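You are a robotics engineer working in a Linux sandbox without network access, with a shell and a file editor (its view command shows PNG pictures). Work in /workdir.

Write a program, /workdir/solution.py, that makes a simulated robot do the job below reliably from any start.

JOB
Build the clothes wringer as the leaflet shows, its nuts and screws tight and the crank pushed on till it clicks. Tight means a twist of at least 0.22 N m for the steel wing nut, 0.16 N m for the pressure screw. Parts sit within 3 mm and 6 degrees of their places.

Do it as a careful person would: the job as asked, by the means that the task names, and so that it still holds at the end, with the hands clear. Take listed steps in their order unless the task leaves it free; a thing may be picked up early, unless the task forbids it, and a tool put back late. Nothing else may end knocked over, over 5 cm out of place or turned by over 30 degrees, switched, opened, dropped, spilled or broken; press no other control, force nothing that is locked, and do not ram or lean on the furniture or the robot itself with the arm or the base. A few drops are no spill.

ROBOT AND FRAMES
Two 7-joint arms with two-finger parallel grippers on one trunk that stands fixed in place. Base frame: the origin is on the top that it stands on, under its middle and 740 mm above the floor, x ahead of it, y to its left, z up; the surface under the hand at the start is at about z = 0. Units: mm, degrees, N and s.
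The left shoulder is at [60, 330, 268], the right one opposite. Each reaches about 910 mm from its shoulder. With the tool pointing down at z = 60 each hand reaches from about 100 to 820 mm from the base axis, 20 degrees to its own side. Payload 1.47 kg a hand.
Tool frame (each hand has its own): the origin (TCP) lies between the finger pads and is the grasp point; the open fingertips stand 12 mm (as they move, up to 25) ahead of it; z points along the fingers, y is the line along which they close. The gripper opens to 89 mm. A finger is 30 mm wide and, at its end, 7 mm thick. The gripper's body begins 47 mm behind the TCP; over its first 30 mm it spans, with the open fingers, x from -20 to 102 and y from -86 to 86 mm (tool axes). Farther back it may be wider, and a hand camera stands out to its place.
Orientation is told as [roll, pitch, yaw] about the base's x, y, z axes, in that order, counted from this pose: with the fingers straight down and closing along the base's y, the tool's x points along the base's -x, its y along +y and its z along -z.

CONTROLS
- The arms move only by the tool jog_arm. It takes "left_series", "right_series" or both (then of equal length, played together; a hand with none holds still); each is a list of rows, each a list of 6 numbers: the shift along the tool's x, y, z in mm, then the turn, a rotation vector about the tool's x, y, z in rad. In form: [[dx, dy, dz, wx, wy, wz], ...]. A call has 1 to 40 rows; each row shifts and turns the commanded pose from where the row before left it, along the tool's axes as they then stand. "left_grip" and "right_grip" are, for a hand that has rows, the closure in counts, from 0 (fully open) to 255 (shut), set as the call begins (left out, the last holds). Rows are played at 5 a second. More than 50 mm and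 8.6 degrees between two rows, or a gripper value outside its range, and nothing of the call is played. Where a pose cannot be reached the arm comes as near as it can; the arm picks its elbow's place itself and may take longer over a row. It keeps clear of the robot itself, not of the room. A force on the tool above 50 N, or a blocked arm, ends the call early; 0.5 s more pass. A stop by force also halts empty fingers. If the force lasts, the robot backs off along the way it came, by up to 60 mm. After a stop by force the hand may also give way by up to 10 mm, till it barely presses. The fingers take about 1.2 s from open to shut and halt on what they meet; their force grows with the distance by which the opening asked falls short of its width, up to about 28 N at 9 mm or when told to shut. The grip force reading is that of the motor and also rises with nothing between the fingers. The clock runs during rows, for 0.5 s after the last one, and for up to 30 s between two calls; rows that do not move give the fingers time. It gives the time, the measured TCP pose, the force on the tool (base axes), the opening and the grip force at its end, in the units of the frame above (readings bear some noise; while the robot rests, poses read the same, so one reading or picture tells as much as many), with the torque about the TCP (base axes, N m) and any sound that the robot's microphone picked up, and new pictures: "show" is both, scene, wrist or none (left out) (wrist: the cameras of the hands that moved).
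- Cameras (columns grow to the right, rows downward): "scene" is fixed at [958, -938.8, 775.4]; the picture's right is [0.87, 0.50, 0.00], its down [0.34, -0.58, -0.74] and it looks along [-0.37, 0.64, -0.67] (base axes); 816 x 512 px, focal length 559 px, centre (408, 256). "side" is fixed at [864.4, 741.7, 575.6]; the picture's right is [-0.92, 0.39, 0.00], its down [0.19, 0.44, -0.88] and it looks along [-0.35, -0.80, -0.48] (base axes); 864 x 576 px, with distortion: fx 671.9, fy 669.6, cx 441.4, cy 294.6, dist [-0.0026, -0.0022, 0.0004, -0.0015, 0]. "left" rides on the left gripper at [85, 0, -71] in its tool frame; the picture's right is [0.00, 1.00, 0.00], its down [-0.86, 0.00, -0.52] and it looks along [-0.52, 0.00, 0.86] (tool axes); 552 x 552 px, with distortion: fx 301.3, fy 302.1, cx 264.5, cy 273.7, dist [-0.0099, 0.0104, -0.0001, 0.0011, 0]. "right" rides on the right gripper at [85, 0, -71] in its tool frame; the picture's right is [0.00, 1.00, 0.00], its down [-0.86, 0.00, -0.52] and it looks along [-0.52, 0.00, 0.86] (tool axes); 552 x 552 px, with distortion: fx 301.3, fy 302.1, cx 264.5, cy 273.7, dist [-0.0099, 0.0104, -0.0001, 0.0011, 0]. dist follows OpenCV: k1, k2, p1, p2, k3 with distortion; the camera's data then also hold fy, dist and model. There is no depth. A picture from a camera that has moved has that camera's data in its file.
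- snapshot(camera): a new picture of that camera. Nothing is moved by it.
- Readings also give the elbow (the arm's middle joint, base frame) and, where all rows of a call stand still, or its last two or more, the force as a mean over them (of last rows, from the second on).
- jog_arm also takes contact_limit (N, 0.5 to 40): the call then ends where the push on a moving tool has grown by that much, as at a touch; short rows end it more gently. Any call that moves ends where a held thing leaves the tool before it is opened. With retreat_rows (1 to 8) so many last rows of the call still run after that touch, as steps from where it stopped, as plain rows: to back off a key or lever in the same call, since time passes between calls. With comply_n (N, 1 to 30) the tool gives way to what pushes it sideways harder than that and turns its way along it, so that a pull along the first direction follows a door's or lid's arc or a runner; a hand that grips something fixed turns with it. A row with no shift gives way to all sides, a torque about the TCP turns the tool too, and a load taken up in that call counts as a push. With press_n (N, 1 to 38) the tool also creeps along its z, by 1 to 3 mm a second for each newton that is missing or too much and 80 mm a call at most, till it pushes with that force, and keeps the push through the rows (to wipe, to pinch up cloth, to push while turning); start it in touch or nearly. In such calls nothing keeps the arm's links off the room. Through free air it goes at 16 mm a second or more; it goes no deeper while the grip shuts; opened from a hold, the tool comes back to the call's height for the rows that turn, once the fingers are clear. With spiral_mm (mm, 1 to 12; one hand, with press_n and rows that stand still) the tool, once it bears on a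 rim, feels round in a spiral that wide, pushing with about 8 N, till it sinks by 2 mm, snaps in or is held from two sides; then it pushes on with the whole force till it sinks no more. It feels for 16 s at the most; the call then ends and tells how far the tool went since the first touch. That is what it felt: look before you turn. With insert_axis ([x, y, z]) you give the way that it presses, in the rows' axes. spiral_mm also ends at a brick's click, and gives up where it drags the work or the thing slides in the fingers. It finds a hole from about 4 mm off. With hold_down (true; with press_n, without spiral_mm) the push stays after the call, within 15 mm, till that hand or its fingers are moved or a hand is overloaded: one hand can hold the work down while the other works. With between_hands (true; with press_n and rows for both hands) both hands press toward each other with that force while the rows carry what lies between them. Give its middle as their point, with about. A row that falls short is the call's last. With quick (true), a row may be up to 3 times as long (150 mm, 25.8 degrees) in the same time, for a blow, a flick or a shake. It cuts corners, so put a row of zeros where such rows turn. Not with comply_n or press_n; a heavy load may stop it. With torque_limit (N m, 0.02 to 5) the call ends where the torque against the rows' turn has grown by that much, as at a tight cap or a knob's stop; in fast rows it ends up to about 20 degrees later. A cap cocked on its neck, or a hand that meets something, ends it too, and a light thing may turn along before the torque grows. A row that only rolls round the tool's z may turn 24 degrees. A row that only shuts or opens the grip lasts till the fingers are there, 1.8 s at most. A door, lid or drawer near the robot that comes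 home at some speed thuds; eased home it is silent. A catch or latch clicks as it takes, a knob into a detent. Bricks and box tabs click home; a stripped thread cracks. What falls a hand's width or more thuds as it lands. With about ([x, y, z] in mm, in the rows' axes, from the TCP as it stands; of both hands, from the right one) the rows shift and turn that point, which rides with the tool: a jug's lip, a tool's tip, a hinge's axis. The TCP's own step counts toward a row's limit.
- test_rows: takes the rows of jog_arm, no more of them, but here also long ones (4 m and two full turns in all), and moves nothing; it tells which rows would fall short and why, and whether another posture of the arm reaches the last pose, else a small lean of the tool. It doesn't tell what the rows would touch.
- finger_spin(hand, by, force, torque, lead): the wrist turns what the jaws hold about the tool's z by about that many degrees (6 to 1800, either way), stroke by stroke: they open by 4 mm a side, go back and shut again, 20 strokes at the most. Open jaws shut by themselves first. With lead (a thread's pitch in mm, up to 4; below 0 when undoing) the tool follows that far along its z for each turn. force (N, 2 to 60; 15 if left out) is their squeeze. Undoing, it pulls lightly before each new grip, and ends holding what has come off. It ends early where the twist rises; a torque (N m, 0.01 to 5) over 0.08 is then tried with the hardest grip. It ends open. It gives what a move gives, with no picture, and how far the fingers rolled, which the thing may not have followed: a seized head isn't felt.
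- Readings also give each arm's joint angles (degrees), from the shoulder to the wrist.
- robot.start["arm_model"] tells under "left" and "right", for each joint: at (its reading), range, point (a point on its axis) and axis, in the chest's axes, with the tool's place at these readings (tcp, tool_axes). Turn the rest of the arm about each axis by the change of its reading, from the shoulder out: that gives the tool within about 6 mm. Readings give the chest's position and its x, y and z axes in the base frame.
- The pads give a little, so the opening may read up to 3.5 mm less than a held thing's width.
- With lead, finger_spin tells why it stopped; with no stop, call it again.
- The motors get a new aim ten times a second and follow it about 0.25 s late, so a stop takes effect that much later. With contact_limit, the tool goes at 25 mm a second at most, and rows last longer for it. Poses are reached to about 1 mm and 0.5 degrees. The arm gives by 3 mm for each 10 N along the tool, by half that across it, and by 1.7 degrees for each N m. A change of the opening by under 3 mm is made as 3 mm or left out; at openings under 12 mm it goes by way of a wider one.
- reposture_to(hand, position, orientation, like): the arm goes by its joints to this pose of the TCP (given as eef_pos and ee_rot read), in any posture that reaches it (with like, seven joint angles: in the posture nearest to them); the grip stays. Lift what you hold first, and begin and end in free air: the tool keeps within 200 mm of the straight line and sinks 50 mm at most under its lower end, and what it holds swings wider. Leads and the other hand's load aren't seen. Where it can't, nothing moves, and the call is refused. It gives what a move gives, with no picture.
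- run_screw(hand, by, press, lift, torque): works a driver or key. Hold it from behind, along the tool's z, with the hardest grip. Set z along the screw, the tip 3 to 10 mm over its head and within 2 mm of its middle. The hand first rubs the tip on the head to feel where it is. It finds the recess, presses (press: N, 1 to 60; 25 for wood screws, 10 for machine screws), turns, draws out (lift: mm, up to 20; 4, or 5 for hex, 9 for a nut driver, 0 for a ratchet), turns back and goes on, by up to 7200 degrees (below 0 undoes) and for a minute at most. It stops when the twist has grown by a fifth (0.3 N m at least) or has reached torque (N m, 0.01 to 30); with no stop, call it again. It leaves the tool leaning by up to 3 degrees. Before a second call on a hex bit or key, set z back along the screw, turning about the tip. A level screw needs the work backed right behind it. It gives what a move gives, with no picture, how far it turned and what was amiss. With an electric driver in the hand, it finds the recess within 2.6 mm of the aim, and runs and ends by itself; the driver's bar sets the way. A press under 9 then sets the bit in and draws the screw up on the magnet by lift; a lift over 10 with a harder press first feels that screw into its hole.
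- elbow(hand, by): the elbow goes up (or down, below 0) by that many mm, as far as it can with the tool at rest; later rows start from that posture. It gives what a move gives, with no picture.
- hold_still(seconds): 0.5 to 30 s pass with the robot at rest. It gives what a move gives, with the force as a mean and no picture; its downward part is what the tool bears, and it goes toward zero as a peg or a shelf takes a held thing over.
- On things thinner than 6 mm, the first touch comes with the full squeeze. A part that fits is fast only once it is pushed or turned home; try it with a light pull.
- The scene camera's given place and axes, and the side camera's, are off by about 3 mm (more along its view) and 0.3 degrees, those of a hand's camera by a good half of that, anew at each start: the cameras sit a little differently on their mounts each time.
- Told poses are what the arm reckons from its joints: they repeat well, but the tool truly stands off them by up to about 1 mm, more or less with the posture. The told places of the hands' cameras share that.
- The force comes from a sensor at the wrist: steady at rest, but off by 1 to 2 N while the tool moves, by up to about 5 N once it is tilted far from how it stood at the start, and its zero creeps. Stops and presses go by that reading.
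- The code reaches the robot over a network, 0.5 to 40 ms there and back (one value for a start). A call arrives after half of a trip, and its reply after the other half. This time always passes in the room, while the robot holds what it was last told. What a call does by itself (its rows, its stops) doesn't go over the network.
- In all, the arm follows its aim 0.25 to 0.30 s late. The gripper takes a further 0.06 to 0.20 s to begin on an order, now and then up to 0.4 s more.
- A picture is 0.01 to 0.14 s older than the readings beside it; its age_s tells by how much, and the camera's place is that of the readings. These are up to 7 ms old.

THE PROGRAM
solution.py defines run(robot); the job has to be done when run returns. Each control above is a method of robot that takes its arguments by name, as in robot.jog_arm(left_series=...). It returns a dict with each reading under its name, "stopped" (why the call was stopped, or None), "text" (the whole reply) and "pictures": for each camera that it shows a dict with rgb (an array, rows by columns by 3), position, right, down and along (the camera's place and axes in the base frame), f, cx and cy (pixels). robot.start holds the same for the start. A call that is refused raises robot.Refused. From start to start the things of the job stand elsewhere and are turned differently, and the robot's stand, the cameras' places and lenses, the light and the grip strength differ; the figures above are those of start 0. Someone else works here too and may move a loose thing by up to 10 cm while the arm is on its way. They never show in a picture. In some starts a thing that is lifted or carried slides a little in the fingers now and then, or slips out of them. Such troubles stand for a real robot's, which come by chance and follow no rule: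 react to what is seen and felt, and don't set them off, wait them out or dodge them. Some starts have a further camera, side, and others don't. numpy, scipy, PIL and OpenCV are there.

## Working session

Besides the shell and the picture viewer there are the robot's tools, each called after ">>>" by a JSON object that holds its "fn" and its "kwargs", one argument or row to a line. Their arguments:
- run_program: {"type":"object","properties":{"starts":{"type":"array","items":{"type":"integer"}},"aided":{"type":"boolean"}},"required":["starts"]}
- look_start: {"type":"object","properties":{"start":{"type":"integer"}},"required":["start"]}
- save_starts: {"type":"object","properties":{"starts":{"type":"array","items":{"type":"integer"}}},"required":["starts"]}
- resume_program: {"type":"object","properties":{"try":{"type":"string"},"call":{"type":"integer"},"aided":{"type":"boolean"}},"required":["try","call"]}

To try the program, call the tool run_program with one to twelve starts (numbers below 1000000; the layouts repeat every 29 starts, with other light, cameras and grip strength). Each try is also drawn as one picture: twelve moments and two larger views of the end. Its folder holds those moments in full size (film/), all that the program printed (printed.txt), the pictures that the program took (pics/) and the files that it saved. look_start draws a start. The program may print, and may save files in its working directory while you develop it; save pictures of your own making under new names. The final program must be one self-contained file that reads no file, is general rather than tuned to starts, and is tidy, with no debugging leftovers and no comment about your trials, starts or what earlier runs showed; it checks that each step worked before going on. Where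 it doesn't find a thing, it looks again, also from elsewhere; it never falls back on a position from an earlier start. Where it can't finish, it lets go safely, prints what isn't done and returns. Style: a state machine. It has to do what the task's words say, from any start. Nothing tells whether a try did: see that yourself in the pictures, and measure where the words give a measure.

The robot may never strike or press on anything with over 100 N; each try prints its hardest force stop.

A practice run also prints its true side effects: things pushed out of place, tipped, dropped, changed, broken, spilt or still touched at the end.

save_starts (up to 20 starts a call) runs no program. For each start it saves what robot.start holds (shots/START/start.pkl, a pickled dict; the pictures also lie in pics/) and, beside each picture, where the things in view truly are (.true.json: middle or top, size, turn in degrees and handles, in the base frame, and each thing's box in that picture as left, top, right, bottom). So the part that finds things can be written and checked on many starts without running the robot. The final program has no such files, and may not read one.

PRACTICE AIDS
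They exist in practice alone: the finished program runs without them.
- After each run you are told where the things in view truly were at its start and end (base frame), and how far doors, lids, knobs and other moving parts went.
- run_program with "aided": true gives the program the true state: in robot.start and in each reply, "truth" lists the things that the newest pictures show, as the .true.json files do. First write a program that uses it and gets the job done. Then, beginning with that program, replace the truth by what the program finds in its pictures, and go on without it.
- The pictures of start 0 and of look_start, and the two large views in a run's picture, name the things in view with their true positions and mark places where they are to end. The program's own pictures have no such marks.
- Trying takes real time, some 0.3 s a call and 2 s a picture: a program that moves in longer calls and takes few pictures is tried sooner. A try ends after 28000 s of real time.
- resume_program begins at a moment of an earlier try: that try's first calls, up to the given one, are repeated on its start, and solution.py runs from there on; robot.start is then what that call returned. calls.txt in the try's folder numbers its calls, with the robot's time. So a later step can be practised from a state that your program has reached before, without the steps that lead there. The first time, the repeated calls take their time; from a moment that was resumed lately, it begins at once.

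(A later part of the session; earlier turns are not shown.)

```bash
cd /workdir/dev; ls; wc -l p*.py; cat x2.py; cat build.py
```

```text
build.py
crop.py
e1.py
e2.py
ed.py
ev1.py
ev2.py
ev3.py
ex1.py
ex2.py
ex_base.py
fake.py
frame.pkl
lg.sh
lib.py
m2.py
m3.py
m4.py
m5.py
m6.py
m_frame.py
mfit.py
old1
old2
old3
p10_geom.py
p20_shape.py
p30_parts.py
p40_vision.py
p50_arm.py
p60_plan.py
p65_way.py
p70_job.py
show.py
st.py
t1.py
t10.py
t11.py
t12.py
t13.py
t14.py
t15.py
t16.py
t17.py
t18.py
t19.py
t2.py
t20.py
t21.py
t22.py
t23.py
t24.py
t25.py
t26.py
t27.py
t28.py
t3.py
t30.py
t31.py
t32.py
t33.py
t34.py
t35.py
t36.py
t37.py
t38.py
t39.py
t4.py
t5.py
t6.py
t7.py
t8.py
t9.py
tail.py
tools.py
x1.py
x2.py
x3.py
x4.py
   74 p10_geom.py
  146 p20_shape.py
  144 p30_parts.py
  266 p40_vision.py
  223 p50_arm.py
  434 p60_plan.py
  181 p65_way.py
  476 p70_job.py
 1944 total
import os
START = int(os.getcwd().split('start')[-1].split('_')[0]) if 'start' in os.getcwd() else 0
LOW = 'pan bearing roller saddle spring bar beam'
SUB = {0: LOW, 1: LOW, 7: LOW[4:], 5: 'bearing roller crank', 6: 'bearing roller crank', 26: 'bearing roller crank', 8: 'bearing roller crank',
       23: 'beam nut', 10: 'beam nut', 15: 'beam screw', 22: 'board', 14: 'board'}
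T_MAX = 560
def EXTRA(job):
    job.todo = [s for s in STEPS if s.kind.split()[-1] in SUB.get(START, SUB[0]).split()]
    if START in (26, 8):
        job.todo[-1].goals = [pose((171, 0, 110))]
        KINDS['crank'].grips = [Grip(pose((0, 38, 0)) @ g.pose, g.width, g.cost) for g in grips(X, 10, [(0, -7, 0)], (0, 10, 20))]
_choose = Job.choose
def _ch(s):
    if START in (22, 14) and not s.bench.built():
        s.bench.things += [Thing(t.kind, s.bench.frame @ t.goals[0], t.goals[0]) for t in STEPS if t.kind in ('crank roller', 'bar', 'beam')]
    return _choose(s)
Job.choose = _ch
_squeeze = Job.squeeze
def _sq(s, steps):
    out = _squeeze(s, steps)
    print('    squeeze', np.round(steps, 1), [(apply(inverse(s.site) @ a.pose, (-15.5, 0, fingertip(a.opening))).round(1), (a.wrench[:3] @ s.site[:3, :3]).round(1)) for a in s.arms])
    return out
Job.squeeze = _sq
_turn = Way.turn
def _tn(s, by, *a, **k):
    out = _turn(s, by, *a, **k)
    if by == -180:
        DEV['strokes'] = DEV.get('strokes', 0) + 1
        if DEV['strokes'] % 3 == 1:
            s.arm.look(); print('    TRUE', [(apply(inverse(s.line), t['centre']).round(1), t.get('yaw'), t.get('tilt')) for t in DEV.get('truth', []) if _NM.get(t['name']) == s.step.kind])
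    return out
Way.turn = _tn
import sys,glob,argparse
a=argparse.ArgumentParser(); a.add_argument('--resume'); a.add_argument('--stop'); a.add_argument('--first'); a.add_argument('--extra'); a.add_argument('--skip',type=int,default=0); a.add_argument('--final',action='store_true'); a=a.parse_args()
src='\n\n'.join(open(f).read().strip('\n')+'\n' for f in sorted(glob.glob('/workdir/dev/p[0-9][0-9]_*.py')))
if not a.final:
    res=None
    if a.resume: r,c=a.resume.split(':'); res=f'/workdir/runs/{r}/s{int(c):04d}.pkl'; open(res)
    src+=f"\nRESUME={res!r}; STOP={tuple(a.stop.split(':')) if a.stop else None!r}; FIRST={a.first!r}; SKIP={a.skip}\n"
    src+="STATES='wake find_frame survey choose search approach take carry insert try_beside thread tighten let_go grip_anew hang_crank press_crank check recover finish give_up put_down'.split()\n"
    if a.extra: src+='\n'+open('/workdir/dev/'+a.extra).read()
    src+=open('/workdir/dev/tail.py').read()
compile(src,'solution.py','exec'); open('/workdir/solution.py','w').write(src); print(len(src.split('\n')),'lines')
```

```bash
cd /workdir/dev; cat p10_geom.py p20_shape.py p30_parts.py
```

```text
import functools
import itertools
import re
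from dataclasses import dataclass

import cv2
import numpy as np
from scipy import fft
from scipy.spatial.transform import Rotation

X, Y, Z = np.eye(3)
DOWN = np.diag([-1.0, 1.0, -1.0])


# ---------------------------------------------------------------- poses

def rot(axis, degrees):
    return Rotation.from_rotvec(np.radians(degrees) * np.asarray(axis, float)).as_matrix()


def pose(position=(0, 0, 0), rotation=None):
    result = np.eye(4)
    result[:3, 3] = position
    if rotation is not None:
        result[:3, :3] = rotation
    return result


def flat(x, y, z, yaw):
    return pose((x, y, z), rot(Z, yaw))


def inverse(t):
    return pose(-t[:3, :3].T @ t[:3, 3], t[:3, :3].T)


def apply(t, points):
    return np.asarray(points, float) @ t[:3, :3].T + t[:3, 3]


def shifted(t, offset):
    return pose(t[:3, 3] + offset, t[:3, :3])


def twist(step):
    """The pose for a small shift (mm) and turn (rad)."""
    return pose(step[:3], Rotation.from_rotvec(step[3:]).as_matrix())


def untwist(t):
    return np.r_[t[:3, 3], Rotation.from_matrix(t[:3, :3]).as_rotvec()]


def yaw_of(t):
    return float(np.degrees(np.arctan2(t[1, 0], t[0, 0])))


def tilt_of(t):
    return float(np.degrees(np.arccos(np.clip(t[2, 2], -1, 1))))


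def wrap(degrees, period=360.0):
    return (degrees + period / 2) % period - period / 2


def gap(a, b):
    """Distance (mm) and angle (degrees) between two poses."""
    step = untwist(inverse(a) @ b)
    return float(np.linalg.norm(step[:3])), float(np.degrees(np.linalg.norm(step[3:])))


def unit(v):
    v = np.asarray(v, float)
    return v / np.maximum(np.linalg.norm(v, axis=-1, keepdims=True), 1e-9)
# ---------------------------------------------------------------- solid models

class Prism:
    """A convex outline, drawn in the two axes that follow `axis`, pulled out along it."""

    def __init__(self, outline, axis, low, high, paint=None):
        outline = np.asarray(outline, float)
        side = np.roll(outline, -1, 0) - outline
        if np.sum(outline[:, 0] * side[:, 1] - outline[:, 1] * side[:, 0]) < 0:
            outline = outline[::-1]
            side = np.roll(outline, -1, 0) - outline
        self.along, self.across = np.eye(3)[axis], np.eye(3)[[(axis + 1) % 3, (axis + 2) % 3]]
        self.low, self.high, self.paint = min(low, high), max(low, high), paint
        self.ring = outline @ self.across
        self.walls = unit(np.c_[side[:, 1], -side[:, 0]]) @ self.across
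        self.normals = np.vstack([self.walls, -self.along, self.along])
        self.offsets = np.r_[np.sum(self.walls * self.ring, 1), -self.low, self.high]
        self.corners = np.vstack([self.ring + self.along * self.low, self.ring + self.along * self.high])

    def edges(self, spacing):
        """Rows of a point, the piece of edge that it stands for and the normals of the faces that meet there."""
        count = len(self.ring)
        for i in range(count):
            j = (i + 1) % count
            yield self.line(i, i + count, self.walls[i - 1], self.walls[i], spacing)
            yield self.line(i, j, self.walls[i], -self.along, spacing)
            yield self.line(i + count, j + count, self.walls[i], self.along, spacing)

    def line(self, i, j, first, second, spacing):
        a, b = self.corners[i], self.corners[j]
        length = np.linalg.norm(b - a)
        count = max(1, int(round(length / min(spacing, max(length / 5, 1.5)))))
        points = a + np.outer((np.arange(count) + 0.5) / count, b - a)
        return np.hstack([points, np.tile(np.r_[(b - a) / count, first, second], (count, 1))])

    def outline(self, eye, spacing):
        return np.zeros((0, 12))

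    def inner(self):
        """Points well inside, more of them in a larger solid."""
        middle, size = self.corners.mean(0), np.sort(np.ptp(self.corners, axis=0))
        count = int(np.clip(size[1] * size[2] / 120, 2, 40))
        mix = np.random.default_rng(0).dirichlet(np.full(len(self.corners), 1.5 / len(self.corners)), count)
        return middle + 0.7 * (mix @ self.corners - middle)


class Cylinder(Prism):
    def __init__(self, centre, radius, axis, low, high, paint=None, rims=(True, True)):
        angles = np.arange(16) * np.pi / 8
        super().__init__(np.asarray(centre) + radius * np.c_[np.cos(angles), np.sin(angles)], axis, low, high, paint)
        self.centre, self.radius, self.rims = np.asarray(centre, float) @ self.across, radius, rims

    def edges(self, spacing):
        for height, sign, shown in zip((self.low, self.high), (-1, 1), self.rims):
            if shown:
                yield circle(self.centre + self.along * height, self.radius, self.along * sign, self.across)

    def outline(self, eye, spacing):
        """The two lines along which the round wall turns away from the eye."""
        toward = eye - self.centre - self.along * (eye @ self.along)
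        sine = min(self.radius / max(np.linalg.norm(toward), 1e-6), 0.999)
        toward = unit(toward)
        length = self.high - self.low
        count = max(2, int(round(length / min(spacing, max(length / 5, 1.5)))))
        heights = self.low + (np.arange(count) + 0.5) / count * length
        rows = []
        for sign in (-1, 1):
            out = toward * sine + sign * np.cross(self.along, toward) * np.sqrt(1 - sine ** 2)
            points = self.centre + out * self.radius + np.outer(heights, self.along)
            rows.append(np.hstack([points, np.tile(np.r_[self.along * length / count, out, toward], (count, 1))]))
        return np.vstack(rows)


def circle(centre, radius, normal, across, hole=False):
    count = int(np.clip(radius * 3, 12, 24))
    angles = (np.arange(count) + 0.5) * 2 * np.pi / count
    out = np.c_[np.cos(angles), np.sin(angles)] @ across
    face = np.tile(normal, (count, 1))
    pieces = np.cross(face, out) * 2 * np.pi * radius / count
    return np.hstack([centre + radius * out, pieces, face if hole else out, face])


def box(xs, ys, zs, paint=None):
    return Prism([(xs[0], ys[0]), (xs[1], ys[0]), (xs[1], ys[1]), (xs[0], ys[1])], 2, zs[0], zs[1], paint)


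def hole(x, y, z, radius, facing=1):
    return circle(np.array([x, y, z], float), radius, Z * facing, np.eye(3)[:2], hole=True)


def ring_of(paint, radius, z):
    return [(paint, rot(Z, angle) @ (radius, 0, z)) for angle in range(30, 360, 60)]


class Shape:
    """A union of convex solids, with points along its true edges, which may be rounded, and spots of paint."""

    def __init__(self, solids, marks=(), spacing=8.0, rounding=0.0, spots=()):
        self.solids, self.spacing, self.rounding = solids, spacing, rounding
        self.normals = np.vstack([s.normals for s in self.solids])
        self.offsets = np.concatenate([s.offsets for s in self.solids])
        self.starts = np.cumsum([0] + [len(s.offsets) for s in self.solids[:-1]])
        self.corners = np.vstack([s.corners for s in self.solids])
        self.low, self.high = self.corners.min(0), self.corners.max(0)
        rows = np.vstack([edge for s in solids for edge in s.edges(spacing)])
        self.skin = np.vstack([self.corners, rows[:, :3]] + [s.outline(eye, spacing)[:, :3] for s in solids
                                                            for eye in 1e4 * np.eye(3)])
        filled = sum(self.contains(rows[:, :3] + 0.4 * (a * rows[:, 6:9] + b * rows[:, 9:]), 0.0).astype(int)
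                     for a, b in ((1, 1), (1, -1), (-1, 1)))
        concave = filled == 2
        rows[concave, 6:] = np.tile(rows[concave, 6:9], 2)
        self.rows = np.vstack([rows[filled % 2 == 0], *marks])
        painted = [(s.paint, point) for s in solids if s.paint for point in s.inner()] + list(spots)
        self.paints = np.array([paint for paint, _ in painted])
        self.inner = np.array([point for _, point in painted]).reshape(-1, 3)

    def depth(self, points):
        """How far each point lies outside the shape, by the nearest face plane; negative inside."""
        return np.maximum.reduceat(points @ self.normals.T - self.offsets, self.starts, axis=1).min(1)

    def contains(self, points, margin):
        return self.depth(points) < margin

    def blocks(self, eye, points, margin=-0.25):
        """Whether the shape, grown by the margin, stands between the eye and each point."""
        rate = (points - eye) @ self.normals.T
        room = self.offsets + margin - self.normals @ eye
        cross = room / np.where(np.abs(rate) < 1e-9, 1e-9, rate)
        enter = np.maximum.reduceat(np.where(rate <= -1e-9, cross, 0.0), self.starts, axis=1)
        leave = np.minimum.reduceat(np.where(rate > -1e-9, cross, 1.0), self.starts, axis=1)
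        return (enter < np.minimum(leave, 1.0)).any(1)

    def seen(self, eye):
        """Points and tangents of the edges that face an eye given in the shape's own axes."""
        rows = np.vstack([self.rows] + [s.outline(eye, self.spacing) for s in self.solids])
        points, tangents, first, second = np.split(rows, 4, axis=1)
        sight, middle = unit(eye - points), first + second
        facing = np.c_[np.sum(sight * first, 1), np.sum(sight * second, 1)]
        grazed = unit(np.cross(tangents, sight))
        grazed *= np.sign(np.sum(grazed * middle, 1, keepdims=True))
        inset = np.where(facing.min(1, keepdims=True) > 0.2, unit(middle), grazed)
        inset -= middle / (1 + np.sum(first * second, 1, keepdims=True))
        inset[(np.arange(len(rows)) >= len(self.rows)) | np.all(first == second, 1)] = 0
        shown = facing.max(1) > 0.08
        shown[shown] = ~self.blocks(eye, points[shown])
        return (points + self.rounding * inset)[shown], tangents[shown]
# ---------------------------------------------------------------- the kit

POST = 118.0
SIDES = (1, -1)
TRAY_FLOOR, TRAY_RIBS, TRAY_RIM = 4.0, 14.0, 16.0


def frame_shape():
    solids = [box((-140, 140), (-75, 75), (0, 12), 'green')]
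    for end in SIDES:
        thick = (end * POST - 12, end * POST + 12)
        solids += [box((-90, 90), (end * 27, end * 31), (12, 16), 'green'),
                   box(thick, (-13, 13), (12, 56), 'green'),
                   Cylinder((end * POST, -end * 20), 3, 2, 184, 208)]
        for side in SIDES:
            wing = [(side * 27, 72), (side * 68, 72), (side * 68, 65), (side * 27, 25)]
            solids += [box(thick, (side * 13, side * 27), (12, 184), 'green'),
                       Prism(wing, 0, end * POST - 6, end * POST + 6, 'green'),
                       Cylinder((end * POST, side * 53), 2.5, 2, 72, 82)]
    return Shape(solids, rounding=1.8)


def pan_shape():
    walls = [box((-104, 104), (side * 23.1, side * 24.6), (-10, 10), 'grey') for side in SIDES]
    walls += [box((side * 102.5, side * 104), (-23.1, 23.1), (-10, 10), 'grey') for side in SIDES]
    return Shape(walls + [box((-102.5, 102.5), (-23.1, 23.1), (-10, -8.5), 'grey')], rounding=0.5)


def bearing_shape():
    solids = [box((-12.8, 12.8), (-6, 6), (-10, -0.7), 'brass')]
    for side in SIDES:
        solids.append(box((-12.8, 12.8), (side * 6, side * 12.2), (-10, 10), 'brass'))
        for end in SIDES:
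            solids.append(box((end * 12.8, end * 16.5), (side * 6, side * 19), (-6.5, 10), 'brass'))
        solids.append(box((side * 12.8, side * 16.5), (-6, 6), (-6.5, -0.7), 'brass'))
    return Shape(solids, spacing=3, rounding=1.3)


def saddle_shape():
    flanges = [box((end * 12.8, end * 16.5), (-19, 19), (-10, 0.3), 'brown') for end in SIDES]
    return Shape([box((-12.8, 12.8), (-12.4, 12.4), (-14, 0.3), 'brown'), Cylinder((0, 0), 4, 2, 0.3, 13, 'brown')]
                 + flanges, spacing=3, rounding=0.8)


def roller_shape(cranked):
    solids = [Cylinder((0, 0), 20, 0, -100, 100, 'white')]
    for end in SIDES:
        if cranked:
            solids += [Cylinder((0, 0), 14, 0, end * 100, end * 104.5, 'brass'),
                       Cylinder((0, 0), 12.2, 0, end * 107, end * 129, 'brass')]
        solids.append(Cylinder((0, 0), 5, 0, end * 100, 163 if cranked and end > 0 else end * 136))
    return Shape(solids, rounding=2.5)


def plank_shape(half_width, half_height, holes):
    marks = [hole(x, y, side * half_height, radius, side) for x, y, radius in holes for side in SIDES]
    return Shape([box((-130, 130), (-half_width, half_width), (-half_height, half_height), 'wood')], marks)


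def bar_shape():
    tongues = [box((end * 105, end * 130), (-12.4, 12.4), (-6, 6), 'green') for end in SIDES]
    return Shape([box((-105, 105), (-16, 16), (-6, 6), 'green')] + tongues)


def spring_shape():
    return Shape([Cylinder((0, 0), 8.4, 2, 0, 24)], [hole(0, 0, 23, 5.9), hole(0, 0, 1, 5.9, -1)], 3, 1.5,
                 ring_of('dark', 3.3, 22.5) + ring_of('steel', 7.2, 23))


def nut_shape():
    wings = [Prism([(3, side * 8), (12, side * 18), (19, side * 18), (19, side * 13), (8, side * 5)], 1, -1.75, 1.75)
             for side in SIDES]
    spots = [('steel', (side * x, 0, x + 2)) for side in SIDES for x in (10, 12, 14, 16)]
    return Shape([Cylinder((0, 0), 8, 2, 0, 8)] + wings, [hole(0, 0, 8, 3)], 2, spots=spots + ring_of('steel', 5.5, 8))


def screw_shape():
    return Shape([box((-18, 18), (-3.7, 3.7), (32, 50), 'red'), Cylinder((0, 0), 8, 2, 24.5, 32, 'red'),
                  Cylinder((0, 0), 4, 2, 0, 24.5)], spacing=3, rounding=1.0)


def crank_shape():
    return Shape([Cylinder((0, 0), 10.6, 0, -18.6, 6.3, 'green'), box((-5, 5), (10, 75.3), (-5, 5), 'green'),
                  Cylinder((70.3, 0), 11, 0, 5.5, 66, 'orange')], spacing=4)


def tray_shape(x, y, ribs=()):
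    walls = [box((-x, x), (side * (y - 4.5), side * y), (0, TRAY_RIM)) for side in SIDES]
    walls += [box((side * (x - 4.5), side * x), (-y, y), (0, TRAY_RIM)) for side in SIDES]
    return Shape(walls + [box((-x, x), (-y, y), (0, TRAY_FLOOR)), *ribs])


FRAME = frame_shape()
LARGE_TRAY = tray_shape(165, 140, [box((end * 80, end * 88), (87, 129), (0, TRAY_RIBS)) for end in SIDES])
SMALL_TRAY = tray_shape(62, 144.5)
SHAPES = {
    'frame': FRAME,
    'pan': pan_shape(),
    'bearing': bearing_shape(),
    'plain roller': roller_shape(False),
    'crank roller': roller_shape(True),
    'saddle': saddle_shape(),
    'spring': spring_shape(),
    'bar': bar_shape(),
    'beam': plank_shape(27, 8, [(end * POST, -end * 20, 3.5) for end in SIDES] + [(end * 58, 0, 4.2) for end in SIDES]),
    'nut': nut_shape(),
    'screw': screw_shape(),
    'board': plank_shape(22, 6, [(end * POST, 0, 3.6) for end in SIDES]),
    'crank': crank_shape(),
}


# ---------------------------------------------------------------- the hand

CAMERA = pose((85, 0, -71), np.array([[0, 1, 0], [-0.8557, 0, -0.5175], [-0.5175, 0, 0.8557]]).T)


def fingertip(opening):
    """How far the fingertips stand ahead of the tool's origin."""
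    return float(np.sqrt(55 ** 2 - (opening / 2 - 9) ** 2) - 30.04)


def closure(opening):
    return int(round(np.interp(opening, (0, 3.2, 7.6, 16, 26, 36.8, 46.8, 58, 68, 78.8, 88.8),
                               (255, 245, 230, 210, 180, 150, 120, 90, 60, 30, 0))))


@functools.lru_cache(maxsize=None)
def hand_shape(opening, whole=True):
    """The gripper at an opening in whole mm; if not whole, only as much as its own camera sees."""
    tip, pad = fingertip(opening), opening / 2
    knuckle = np.interp(opening, (0, 33, 44, 89), (53, 67, 70.5, 87))
    solids = [box((-28, 28), (-48, 48), (-85, -45)) if whole else box((-24, 24), (-90, 90), (-85, -49.5))]
    for side in SIDES:
        link = [(side * pad, tip - 40), (side * (pad + 22), tip - 40), (side * (pad + 30), tip - 55), (0, -50)]
        solids += [box((-15.5, 15.5), (side * pad, side * (pad + 7)), (tip - 11, tip)),
                   box((-15.5, 15.5), (side * pad, side * (pad + 14)), (tip - 40, tip - 11)),
                   Prism(link[:3] + [(side * min(pad + 4, 20), -47)], 0, -15, 15),
                   box((-8, 8), (side * 30, side * knuckle), (tip - 78, tip - 58))]
    if whole:
        solids += [box((-37, 37), (-48, 48), (-120, -85)), Cylinder((0, 0), 46, 2, -285, -120),
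                   box((-57, -31), (-16, 16), (-118, -80)), box((75, 112), (-13, 13), (-96, -62)),
                   box((28, 75), (-13, 13), (-110, -80))]
    return Shape(solids)
```

```bash
cd /workdir/dev; cat p40_vision.py p50_arm.py
```

```text
# ---------------------------------------------------------------- pictures

# Each paint as ranges of log(red / green), log(green / blue) and brightness.
PAINTS = {
    'green': ((-0.8, -0.22), (0.05, 0.42), (20, 200)),
    'wood': ((-0.02, 0.22), (0.1, 0.48), (120, 300)),
    'white': ((-0.06, 0.12), (-0.06, 0.24), (90, 300)),
    'grey': ((-0.2, 0.06), (-0.2, 0.12), (40, 300)),
    'steel': ((-0.18, 0.14), (-0.25, 0.25), (50, 300)),
    'dark': ((-2.0, 2.0), (-2.0, 2.0), (0, 85)),
    'brass': ((-0.02, 0.24), (0.04, 1.5), (60, 300)),
    'brown': ((0.26, 0.55), (0.22, 0.75), (55, 235)),
    'orange': ((0.33, 0.7), (0.2, 0.65), (90, 300)),
    'red': ((0.45, 2.0), (-0.15, 0.2), (70, 300)),
    'blue': ((-0.9, -0.12), (-0.95, -0.22), (25, 300)),
}


def sample(image, pixels):
    spots = np.asarray(pixels, np.float32).reshape(-1, pixels.shape[-2], 2)
    values = cv2.remap(image, spots[..., 0], spots[..., 1], cv2.INTER_LINEAR)
    return values.reshape(pixels.shape[:-1] + image.shape[2:])


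def edge_field(tone, blur, faint):
    """Edge directions as doubled angles, of length near 1 wherever the contrast is clear."""
    smooth = cv2.GaussianBlur(tone, (0, 0), blur)
    gx, gy = (cv2.Sobel(smooth, cv2.CV_32F, *order, scale=blur / 8) for order in ((1, 0), (0, 1)))
    terms = np.dstack([np.sum(gx * gx - gy * gy, 2), np.sum(2 * gx * gy, 2), np.sum(gx * gx + gy * gy, 2)])
    terms = cv2.GaussianBlur(terms, (0, 0), 0.7 * blur)
    around = cv2.GaussianBlur(terms[..., 2], (0, 0), 1.5 * blur)
    field = terms[..., :2] / (0.6 * terms[..., 2] + 0.4 * around + faint ** 2)[..., None]
    return 1.3 * field - 0.8 * cv2.GaussianBlur(field, (0, 0), 3 * blur)


def balance(tangents):
    """Weights that keep a few short edges from being outvoted by many parallel ones."""
    weights = np.sum((unit(tangents) @ unit(tangents).T) ** 8, 1) ** -0.6
    return weights / weights.sum()


class View:
    """A hand camera's picture, freed of distortion, and where it was taken."""

    def __init__(self, picture, opening, mount, shift):
        left, _, right = np.linalg.svd(np.array([picture['right'], picture['down'], picture['along']]).T)
        self.told = shift @ pose(picture['position'], left @ right)
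        self.pose, self.tool = self.told @ mount, self.told @ inverse(CAMERA)
        self.focal, self.centre = picture['f'], np.array([picture['cx'], picture['cy']]) - 0.5
        lens, ideal = (np.array([[self.focal, 0, self.centre[0]], [0, fy, self.centre[1]], [0, 0, 1]])
                       for fy in (picture.get('fy', self.focal), self.focal))
        self.size = np.array(picture['rgb'].shape[1::-1])
        maps = cv2.initUndistortRectifyMap(lens, np.asarray(picture.get('dist', np.zeros(5)), float), None, ideal,
                                           tuple(map(int, self.size)), cv2.CV_32FC1)
        self.rgb = cv2.remap(np.asarray(picture['rgb'], np.float32), *maps, cv2.INTER_LINEAR,
                             borderMode=cv2.BORDER_REPLICATE)
        self.tone = np.sqrt(self.rgb * 255)
        self.smooth = cv2.GaussianBlur(self.tone, (0, 0), 0.7)
        self.hand = hand_shape(int(np.clip(round(opening), 0, 89)), whole=False)
        self.cache = {}

    def field(self, blur):
        if blur not in self.cache:
            self.cache[blur] = edge_field(self.tone, blur, 3.0)
        return self.cache[blur]

    def paint(self, name):
        """For each pixel, from 0 to 1, how well it agrees with a paint."""
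        if name not in self.cache:
            smooth = cv2.GaussianBlur(self.rgb, (0, 0), 1.0) + 2
            red, green, blue = np.log(smooth).transpose(2, 0, 1)
            measures = zip((red - green, green - blue, smooth.max(2)), PAINTS[name], (0.08, 0.1, 25))
            self.cache[name] = np.prod([np.clip(1 + np.minimum(value - low, high - value) / soft, 0, 1)
                                        for value, (low, high), soft in measures], 0).astype(np.float32)
        return self.cache[name]

    def pixels(self, local):
        return self.focal * local[..., :2] / np.maximum(local[..., 2:], 1.0) + self.centre

    def project(self, points):
        return self.pixels(apply(inverse(self.pose), points))

    def shows(self, points, others=()):
        """Which points lie in the picture with neither the hand nor the other things before them."""
        pixels = self.project(points)
        shown = (apply(inverse(self.pose), points)[:, 2] > 25) & np.all((pixels > 5) & (pixels < self.size - 6), 1)
        for (shape, where), margin in zip([(self.hand, self.tool), *others], itertools.chain([2.0], itertools.repeat(0.3))):
            if shown.any():
                into = inverse(where)
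                shown[shown] = ~shape.blocks(apply(into, self.pose[:3, 3]), apply(into, points[shown]), margin)
        return shown

    def edges(self, shape, where, others=()):
        """The shape's visible edge points and tangents, in its own axes."""
        eye = apply(inverse(where), self.pose[:3, 3])
        points, tangents = shape.seen(eye)
        shown = self.shows(apply(where, points), others)
        shown &= np.abs(np.sum(unit(points - eye) * unit(tangents), 1)) < 0.97
        return points[shown], tangents[shown]

    def agreement(self, points, tangents, poses, blur):
        """For each pose of a thing, how well the picture's edges run along its edges, at best 1."""
        local = inverse(self.pose) @ poses
        turned = local[:, :3, :3].transpose(0, 2, 1)
        spots, ways = points @ turned + local[:, None, :3, 3], tangents @ turned
        dx, dy = np.moveaxis(ways[..., :2] - spots[..., :2] / spots[..., 2:] * ways[..., 2:], -1, 0)
        field = sample(self.field(blur), self.pixels(spots))
        along = (field[..., 0] * (dy * dy - dx * dx) - 2 * field[..., 1] * dx * dy) / (dx * dx + dy * dy + 1e-9)
        return along @ balance(tangents)

    def colour(self, shape, where, others=()):
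        """How well the picture shows the thing's paints where it would be."""
        points = apply(where, shape.inner)
        shown = self.shows(points, others)
        if not shown.any():
            return 0.5
        pixels, paints = self.project(points[shown]), shape.paints[shown]
        shares = [sample(self.paint(paint), pixels[paints == paint]).mean() for paint in set(paints)]
        return float(np.prod(shares) ** (1 / len(shares)))

    def constraints(self, shape, where, reach, others=()):
        """Rows that tie small moves of the thing and of the camera to the edges found within reach (px)."""
        points, tangents = self.edges(shape, where, others)
        if len(points) < 6:
            return np.zeros((0, 12)), np.zeros(0)
        local = inverse(self.pose) @ where
        spots, ways = apply(local, points), tangents @ local[:3, :3].T
        slope = spots[:, :2] / spots[:, 2:]
        along = unit(ways[:, :2] - slope * ways[:, 2:])
        across = np.c_[-along[:, 1], along[:, 0]]
        steps = np.arange(-reach - 1, reach + 1.01, 0.5)
        line = self.pixels(spots)[:, None] + steps[:, None] * across[:, None]
        profile = sum(sample(self.smooth, line + shift * along[:, None]) for shift in (-1, 0, 1)) / 3
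        contrast = np.linalg.norm(profile[:, 2:] - profile[:, :-2], axis=2)
        before, here, after = contrast[:, :-2], contrast[:, 1:-1], contrast[:, 2:]
        peaks = np.where((here >= before) & (here > after), here * np.exp(-0.8 * (steps[2:-2] / reach) ** 2), 0)
        best = np.arange(len(points)), peaks.argmax(1)
        bend = np.minimum(before[best] - 2 * here[best] + after[best], -1e-6)
        offset = steps[2:-2][best[1]] + np.clip(0.25 * (before[best] - after[best]) / bend, -0.5, 0.5)
        weight = np.clip((np.where(peaks[best] > 0, here[best], 0) - 3) / 10, 0, 1)
        weight *= np.clip(1 - (offset / (reach + 0.5)) ** 2, 0, 1) ** 2 / (1 + (offset / max(0.5, reach / 3)) ** 2)
        weight = np.sqrt(weight * min(1.0, 60 / len(points))) / 0.5
        pull = self.focal / spots[:, 2:] * np.c_[across, -np.sum(across * slope, 1)]
        own = pull @ local[:3, :3]
        return np.c_[own, np.cross(points, own), -pull, -np.cross(spots, pull)] * weight[:, None], offset * weight


def spread(x, y, z, roll, pitch, yaw):
    """How uncertain a pose is along and about its own axes, from mm and degrees."""
    return np.r_[x, y, z, np.radians([roll, pitch, yaw])]


def twists(steps):
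    poses = np.tile(np.eye(4), (len(steps), 1, 1))
    poses[:, :3, 3], poses[:, :3, :3] = steps[:, :3], Rotation.from_rotvec(steps[:, 3:]).as_matrix()
    return poses


def align(views, shape, where, doubt, others=()):
    """Searches the poses about a guess for the one whose edges agree best with the pictures."""
    sights = []
    for view in views:
        points, tangents = view.edges(shape, where, others)
        every = len(points) // 120 + 1
        if len(points) >= 8:
            sights.append(functools.partial(view.agreement, points[::every], tangents[::every]))
    if not sights:
        return where
    found, random = [], np.random.default_rng(0)
    for stages in (((2.5, 1.0, 700), (2.5, 0.4, 300), (1.0, 0.2, 300), (1.0, 0.08, 200)),
                   ((1.0, 1.2, 2500), (1.0, 0.3, 700), (1.0, 0.1, 300))):
        parents = np.zeros((1, 6))
        for blur, scale, count in stages:
            steps = np.vstack([parents, parents[random.integers(len(parents), size=count)]
                               + random.normal(size=(count, 6)) * scale])
            poses = where @ twists(steps * doubt)
            scores = np.mean([agreement(poses, blur) for agreement in sights], 0) - 0.006 * np.sum(steps ** 2, 1)
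            parents = steps[np.argsort(-scores)[:16]]
        found.append((scores.max(), poses[scores.argmax()]))
    return max(found, key=lambda best: best[0])[1]


def refine(views, shape, where, prior, doubt, others=(), reaches=(2.5, 2.0, 1.5, 1.5)):
    """Fits a pose to the edges in the pictures, drawn toward a prior of the given doubt."""
    for reach in reaches:
        normal, right = np.diag(doubt ** -2.0), -untwist(inverse(prior) @ where) / doubt ** 2
        for view in views:
            rows, offsets = view.constraints(shape, where, reach, others)
            normal, right = normal + rows[:, :6].T @ rows[:, :6], right + rows[:, :6].T @ offsets
        where = where @ twist(np.linalg.solve(normal, right))
    return where


def likeness(view, shape, where, others=()):
    """From 0 to 1, how much the picture shows this thing at this pose; None if it is mostly out of sight."""
    points, tangents = view.edges(shape, where, others)
    if len(points) < np.clip(0.2 * len(shape.seen(apply(inverse(where), view.pose[:3, 3]))[0]), 8, 40):
        return None
    edges = float(view.agreement(points, tangents, where[None], 1.0)[0])
    return edges * (0.5 + 0.5 * view.colour(shape, where, others)) if len(shape.inner) else edges


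def track(view, shape, guess, doubt, others=(), earlier=()):
    """The pose near a guess at which a picture and earlier ones show the thing, and its likeness there."""
    views = [*earlier, view]
    where = refine(views, shape, align(views, shape, guess, doubt, others), guess, doubt, others)
    return where, likeness(view, shape, where, others) or 0.0


def calibrate(views, frame, others=()):
    """Fits a camera's seat on its hand together with the frame's pose, from pictures taken all round."""
    mount, level = np.zeros(6), flat(*frame[:2, 3], 0, yaw_of(frame))
    doubt = np.r_[spread(20, 20, 0.4, 0.1, 0.1, 5), spread(1.5, 1.5, 2.2, 0.2, 0.2, 0.2)]
    for reach in (5, 4, 3, 2.5, 2, 1.5, 1.5):
        normal, right = np.diag(doubt ** -2.0), -np.r_[untwist(inverse(level) @ frame), mount] / doubt ** 2
        for view in views:
            view.pose = view.told @ twist(mount)
            rows, offsets = view.constraints(FRAME, frame, reach, others)
            normal, right = normal + rows.T @ rows, right + rows.T @ offsets
        step = np.linalg.solve(normal, right)
        frame, mount = frame @ twist(step[:6]), mount + step[6:]
    for view in views:
        view.pose = view.told @ twist(mount)
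    return twist(mount), frame


def sweep(view, shape, lying, centre, half_span, period, count):
    """Slides and turns the thing's outline over a top view of the table; gives the poses that agree best."""
    points, tangents = shape.seen(apply(inverse(lying), (0, 0, 1e4)))
    points, tangents = apply(lying, points), tangents @ lying[:3, :3].T
    lengths = np.linalg.norm(tangents[:, :2], axis=1)
    nearness = np.exp(-((points[:, 2, None] - points[:, 2]) / 6) ** 2)
    height = points[np.argmax(nearness @ lengths), 2]
    level = (lengths > 0.3) & (np.abs(points[:, 2] - height) < 12)
    weights = balance(tangents[level, :2]) * np.sqrt(lengths[level])
    points, tangents = points[level, :2] @ (1, 1j), unit(tangents[level, :2]) @ (1, 1j)
    inner = apply(lying, shape.inner)[:, :2] @ (1, 1j)
    radius = np.abs(points).max()
    cell = float(np.clip(radius / 16, 1.0, 2.5))
    size = cv2.getOptimalDFTSize(int(2 * (half_span + radius) / cell))
    axis = (np.arange(size) - size // 2) * cell
    ground = np.dstack([*np.meshgrid(centre[0] + axis, centre[1] + axis), np.full((size, size), height)])
    pixels = view.project(ground)
    inside = cv2.erode(np.all((pixels > 2) & (pixels < view.size - 3), 2).astype(np.uint8), np.ones((7, 7)))
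    field = edge_field(sample(view.smooth, pixels), 1.0, 4.0) * inside[..., None]
    layers = [(fft.fft2(field[..., 0] + 1j * field[..., 1]), points, -tangents ** 2 * weights / weights.sum(), 2)]
    for paint in set(shape.paints):
        mine = inner[shape.paints == paint]
        layers.append((fft.fft2(sample(view.paint(paint), pixels) - 1), mine, np.full(len(mine), 0.5 / len(inner)), 0))
    yaws = np.linspace(0, period, max(1, int(np.radians(period) * radius / (2.5 * cell))), endpoint=False)
    scores = np.empty((len(yaws), size, size), np.float32)
    for index, turn in enumerate(np.exp(1j * np.radians(yaws))):
        total = 0
        for spectrum, spots, weights, power in layers:
            stamp, cells = np.zeros((size, size), np.complex64), np.round(spots * turn / cell)
            np.add.at(stamp, (cells.imag.astype(int), cells.real.astype(int)), weights * turn ** power)
            total = total + spectrum * np.conj(fft.fft2(stamp))
        scores[index] = fft.ifft2(total).real
    scores[:, np.abs(axis) > half_span] = scores[:, :, np.abs(axis) > half_span] = -1
    found, near = [], int(np.ceil(max(5.0, 0.15 * radius) / cell))
    for _ in range(count):
        index, row, column = np.unravel_index(scores.argmax(), scores.shape)
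        found.append((float(scores[index, row, column]), flat(*ground[row, column, :2], 0, yaws[index]) @ lying))
        scores[np.abs(wrap(yaws - yaws[index], period)) < 25,
               max(row - near, 0):row + near + 1, max(column - near, 0):column + near + 1] = -1
    return found
# ---------------------------------------------------------------- the arms

class Setback(Exception):
    """A step did not work out as it should."""


def upright(position, yaw, pitch=0.0):
    """A tool pose with the fingers down, pitched so that the camera looks more steeply."""
    return pose(position, rot(Z, yaw) @ rot(Y, pitch) @ DOWN)


def lean_and_yaw(tool):
    """Splits a tool's orientation into its lean from straight down (rotation vector) and its yaw."""
    axis = np.cross(-Z, tool[:3, 2])
    lean = unit(axis) * np.arctan2(np.linalg.norm(axis), -tool[2, 2])
    return lean, yaw_of(Rotation.from_rotvec(-lean).as_matrix() @ tool[:3, :3] @ DOWN)


def paced(poses, pace, turn):
    """Takes poses from a finely drawn path at most `pace` mm and `turn` degrees apart, easing in and out."""
    steps = np.array([untwist(inverse(a) @ b) for a, b in zip(poses, poses[1:])])
    effort = np.maximum(np.linalg.norm(steps[:, :3], axis=1) / pace,
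                        np.degrees(np.linalg.norm(steps[:, 3:], axis=1)) / turn)
    marks = np.r_[0, np.cumsum(effort + 1e-9)]
    ramp = max(1.0, pace / 10)
    for count in itertools.count(1):
        speeds = np.minimum(1, np.minimum(np.arange(1, count + 1), np.arange(count, 0, -1)) / ramp)
        if speeds.sum() >= marks[-1] - 1e-6:
            break
    places = np.interp(np.cumsum(speeds) / speeds.sum() * marks[-1], marks, np.arange(len(marks)))
    indices = np.minimum(places.astype(int), len(steps) - 1)
    return [poses[i] @ twist(steps[i] * (place - i)) for i, place in zip(indices, places)]


def nearest(path, tool):
    """The pose on a path that lies nearest to the given one."""
    fine = [a @ twist(untwist(inverse(a) @ b) * share)
            for a, b in zip(path, path[1:]) for share in np.linspace(0, 1, 17)]
    return min(fine, key=lambda near: np.hypot(*gap(near, tool)))


class Chain:
    """An arm's joints, to tell beforehand whether and how it reaches a pose with its elbow up."""

    def __init__(self, model, chest):
        self.at, self.limits = np.array(model['at']), np.array(model['range'])
        self.axes, self.points = unit(model['axis']) @ chest[:3, :3].T, apply(chest, model['point'])
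        self.tool = chest @ pose(model['tcp'], np.array(model['tool_axes']).T)
        self.shoulder = self.points[0]

    def forward(self, angles):
        """The tool's pose, and each joint's axis and point."""
        turns = Rotation.from_rotvec(self.axes * np.radians(angles - self.at)[:, None]).as_matrix()
        moved, axes, points = np.eye(4), [], []
        for turn, axis, point in zip(turns, self.axes, self.points):
            axes.append(moved[:3, :3] @ axis)
            points.append(apply(moved, point))
            moved = moved @ pose(point - turn @ point, turn)
        return moved @ self.tool, np.array(axes), np.array(points)

    def bearing(self, tool):
        """The direction of the wrist from the shoulder."""
        wrist = apply(tool, (0, 0, -247)) - self.shoulder
        return float(np.degrees(np.arctan2(wrist[1], wrist[0])))

    def winding(self, tool):
        """How far the wrist is turned from its stop, from 0 to 360."""
        return (lean_and_yaw(tool)[1] - self.bearing(tool)) % 360

    def wound_yaw(self, tool):
        """The tool's yaw, counted so that going evenly between two values never crosses the wrist's stop."""
        return self.bearing(tool) + self.winding(tool)

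    def stretch(self, tool):
        """How much of its length the arm needs."""
        wrist = apply(tool, (0, 0, -247)) - self.shoulder
        return float(np.hypot(np.hypot(*wrist[:2]) + 76 * tool[2, 2], wrist[2]) / 649)

    def solve(self, tool):
        """The joint angles for a pose, or None if it is out of reach or near a joint's stop."""
        if self.stretch(tool) > 0.965 or not 15 < self.winding(tool) < 345:
            return None
        angles = np.array([0.0, 15, 0, 85, 0, 70, 0])
        now, axes, _ = self.forward(angles)
        angles[0] = axes[0, 2] * (self.bearing(tool) - self.bearing(now))
        angles[6] = axes[6, 2] * (self.winding(tool) - self.winding(now))
        free = [0, 1, 3, 4, 5, 6]
        for _ in range(25):
            now, axes, points = self.forward(angles)
            miss = np.r_[(tool - now)[:3, 3] / 300, Rotation.from_matrix(tool[:3, :3] @ now[:3, :3].T).as_rotvec()]
            if np.linalg.norm(miss) < 3e-3:
                within = np.all((angles > self.limits[:, 0] + 12) & (angles < self.limits[:, 1] - 12))
                return angles if within and angles[5] > 12 and abs(angles[4]) < 100 else None
            rates = np.c_[np.cross(axes, now[:3, 3] - points) / 300, axes][free].T
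            step = np.degrees(np.linalg.solve(rates.T @ rates + 1e-4 * np.eye(6), rates.T @ miss))
            angles[free] += step * min(1.0, 25 / np.abs(step).max())
        return None


class Arm:
    """One arm with its gripper and camera.

    aim: the pose that it was last told.
    mount: how its camera is off from its given place.
    shift: what makes its readings agree with those of the other arm.
    load: the shape that it holds, and that shape's pose in the tool's axes.
    """

    def __init__(self, robot, side, readings):
        self.robot, self.side, self.readings = robot, side, readings
        chest = pose(readings['chest position'], np.array(readings['chest axes']).T)
        self.chain = Chain(readings['arm_model'][side], chest)
        self.mount, self.shift, self.load = np.eye(4), np.eye(4), None
        self.aim, self.told_opening = self.pose, self.opening

    def read(self, name):
        return np.array(self.readings[f'{self.side}_{name}'], float)

    @property
    def pose(self):
        turn = Rotation.from_euler('xyz', self.read('ee_rot'), degrees=True).as_matrix()
        return self.shift @ pose(self.read('eef_pos'), turn @ DOWN)

    @property
    def opening(self):
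        return float(self.read('grip_width'))

    @property
    def wrench(self):
        """Force and torque on the tool, in the base's axes."""
        averaged = f'{self.side}_mean force' in self.readings
        return np.r_[self.read('mean force' if averaged else 'ft_force'), self.read('wrist_torque')]

    def holds(self, width):
        return max(width - 4, width / 2) < self.opening < width + 2.5

    def rebase(self, shift):
        self.shift, self.aim = shift @ self.shift, shift @ self.aim

    def call(self, control, **arguments):
        reply = getattr(self.robot, control)(**arguments)
        for key in [key for key in self.readings if key.endswith('mean force')]:
            del self.readings[key]
        self.readings.update(reply)
        return reply

    def play(self, poses, opening=None, rest=0, **options):
        """Goes through the poses and stays for `rest` rows; tells why it was stopped, if it was."""
        poses = list(poses) + [poses[-1] if len(poses) else self.aim] * rest
        if opening is not None:
            options[f'{self.side}_grip'], self.told_opening = closure(opening), opening
        for first in range(0, len(poses), 40):
            path = [self.aim] + poses[first:first + 40]
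            rows = [np.round(untwist(inverse(a) @ b), 6).tolist() for a, b in zip(path, path[1:])]
            stopped = self.call('jog_arm', **{f'{self.side}_series': rows}, **options)['stopped']
            if stopped and "on the row's line" not in stopped:
                self.aim = self.pose
            else:
                self.aim = nearest(path, self.pose) if stopped else path[-1]
            if stopped:
                return stopped
        return None

    def way_to(self, goal, pace=30.0, turn=7.0, start=None):
        start = self.aim if start is None else start
        way = untwist(inverse(start) @ goal)
        return paced([start @ twist(way * share) for share in np.linspace(0, 1, 9)], pace, turn)

    def line(self, goal, pace=30.0, turn=7.0, **options):
        return self.play(self.way_to(goal, pace, turn), **options)

    def move(self, goal, pace=30.0, **options):
        """Goes straight through free air."""
        stopped = self.line(goal, pace, **options)
        if stopped:
            raise Setback(f'the {self.side} arm was stopped: {stopped}')

    def grip(self, opening):
        """Opens or shuts the fingers on the spot and waits for them."""
        self.play([], opening, rest=2)

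    def travel(self, goal, ceiling, opening=None):
        """Goes to a pose over everything in the way; ceiling(points) is the height that the points must keep."""
        start, body = self.aim, hand_shape(int(min(89, max(self.told_opening, self.opening, opening or 0)))).skin[::3]
        if self.load:
            body = np.vstack([body, apply(self.load[1], self.load[0].skin)])
        ends = [np.r_[end[:3, 3], lean_and_yaw(end)[0], self.chain.wound_yaw(end)] for end in (start, goal)]
        ways = np.linspace(*ends, 40)
        path = [pose(way[:3], Rotation.from_rotvec(way[3:6]).as_matrix() @ rot(Z, way[6]) @ DOWN) for way in ways]
        needs = np.array([way[2] + np.max(ceiling(spots) - spots[:, 2])
                          for way, spots in zip(ways, (apply(tool, body) for tool in path))])
        stride = max(np.linalg.norm(ways[1, :2] - ways[0, :2]), 2 * abs(ways[1, 6] - ways[0, 6]), 0.5)
        apart = np.maximum(np.abs(np.arange(40)[:, None] - np.arange(40)) - 1, 0) * stride
        heights = np.maximum(ways[:, 2], np.max(needs - 1.5 * apart, 1))
        path = [start] + [shifted(tool, Z * (height - tool[2, 3])) for tool, height in zip(path, heights)] + [goal]
        stopped = self.play(paced(path, 36.0 if self.load else 48.0, 8.2), opening, rest=1)
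        if not stopped and np.any(np.greater(gap(self.pose, goal), (2.5, 0.7))):
            self.play([], rest=2)
            self.aim = self.pose
            stopped = self.line(goal, rest=2)
        if stopped or np.any(np.greater(gap(self.pose, goal), (5, 2))):
            self.aim = self.pose
            raise Setback(f'the {self.side} arm did not arrive: {stopped or "it fell short"}')
        self.raise_elbow()

    def raise_elbow(self):
        """Keeps the elbow from drifting aside, where it would meet the wall or the leaflet."""
        angles = self.chain.solve(self.aim)
        sag = 0 if angles is None else self.chain.forward(angles)[2][3, 2] - self.read('elbow')[2]
        if sag > 15:
            self.call('elbow', hand=self.side, by=float(sag))

    def unwind(self, goal):
        """Goes by its joints to a pose in free air, with the elbow up and the wrist unwound."""
        told = inverse(self.shift) @ goal
        orientation = Rotation.from_matrix(told[:3, :3] @ DOWN).as_euler('xyz', degrees=True)
        stopped = self.call('reposture_to', hand=self.side, position=told[:3, 3].tolist(),
                            orientation=orientation.tolist(), like=self.chain.solve(goal).tolist())['stopped']
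        self.aim = self.pose if stopped else goal

    def look(self):
        picture = self.robot.snapshot(camera=self.side)['pictures'][self.side]
        return View(picture, self.opening, self.mount, self.shift)
```

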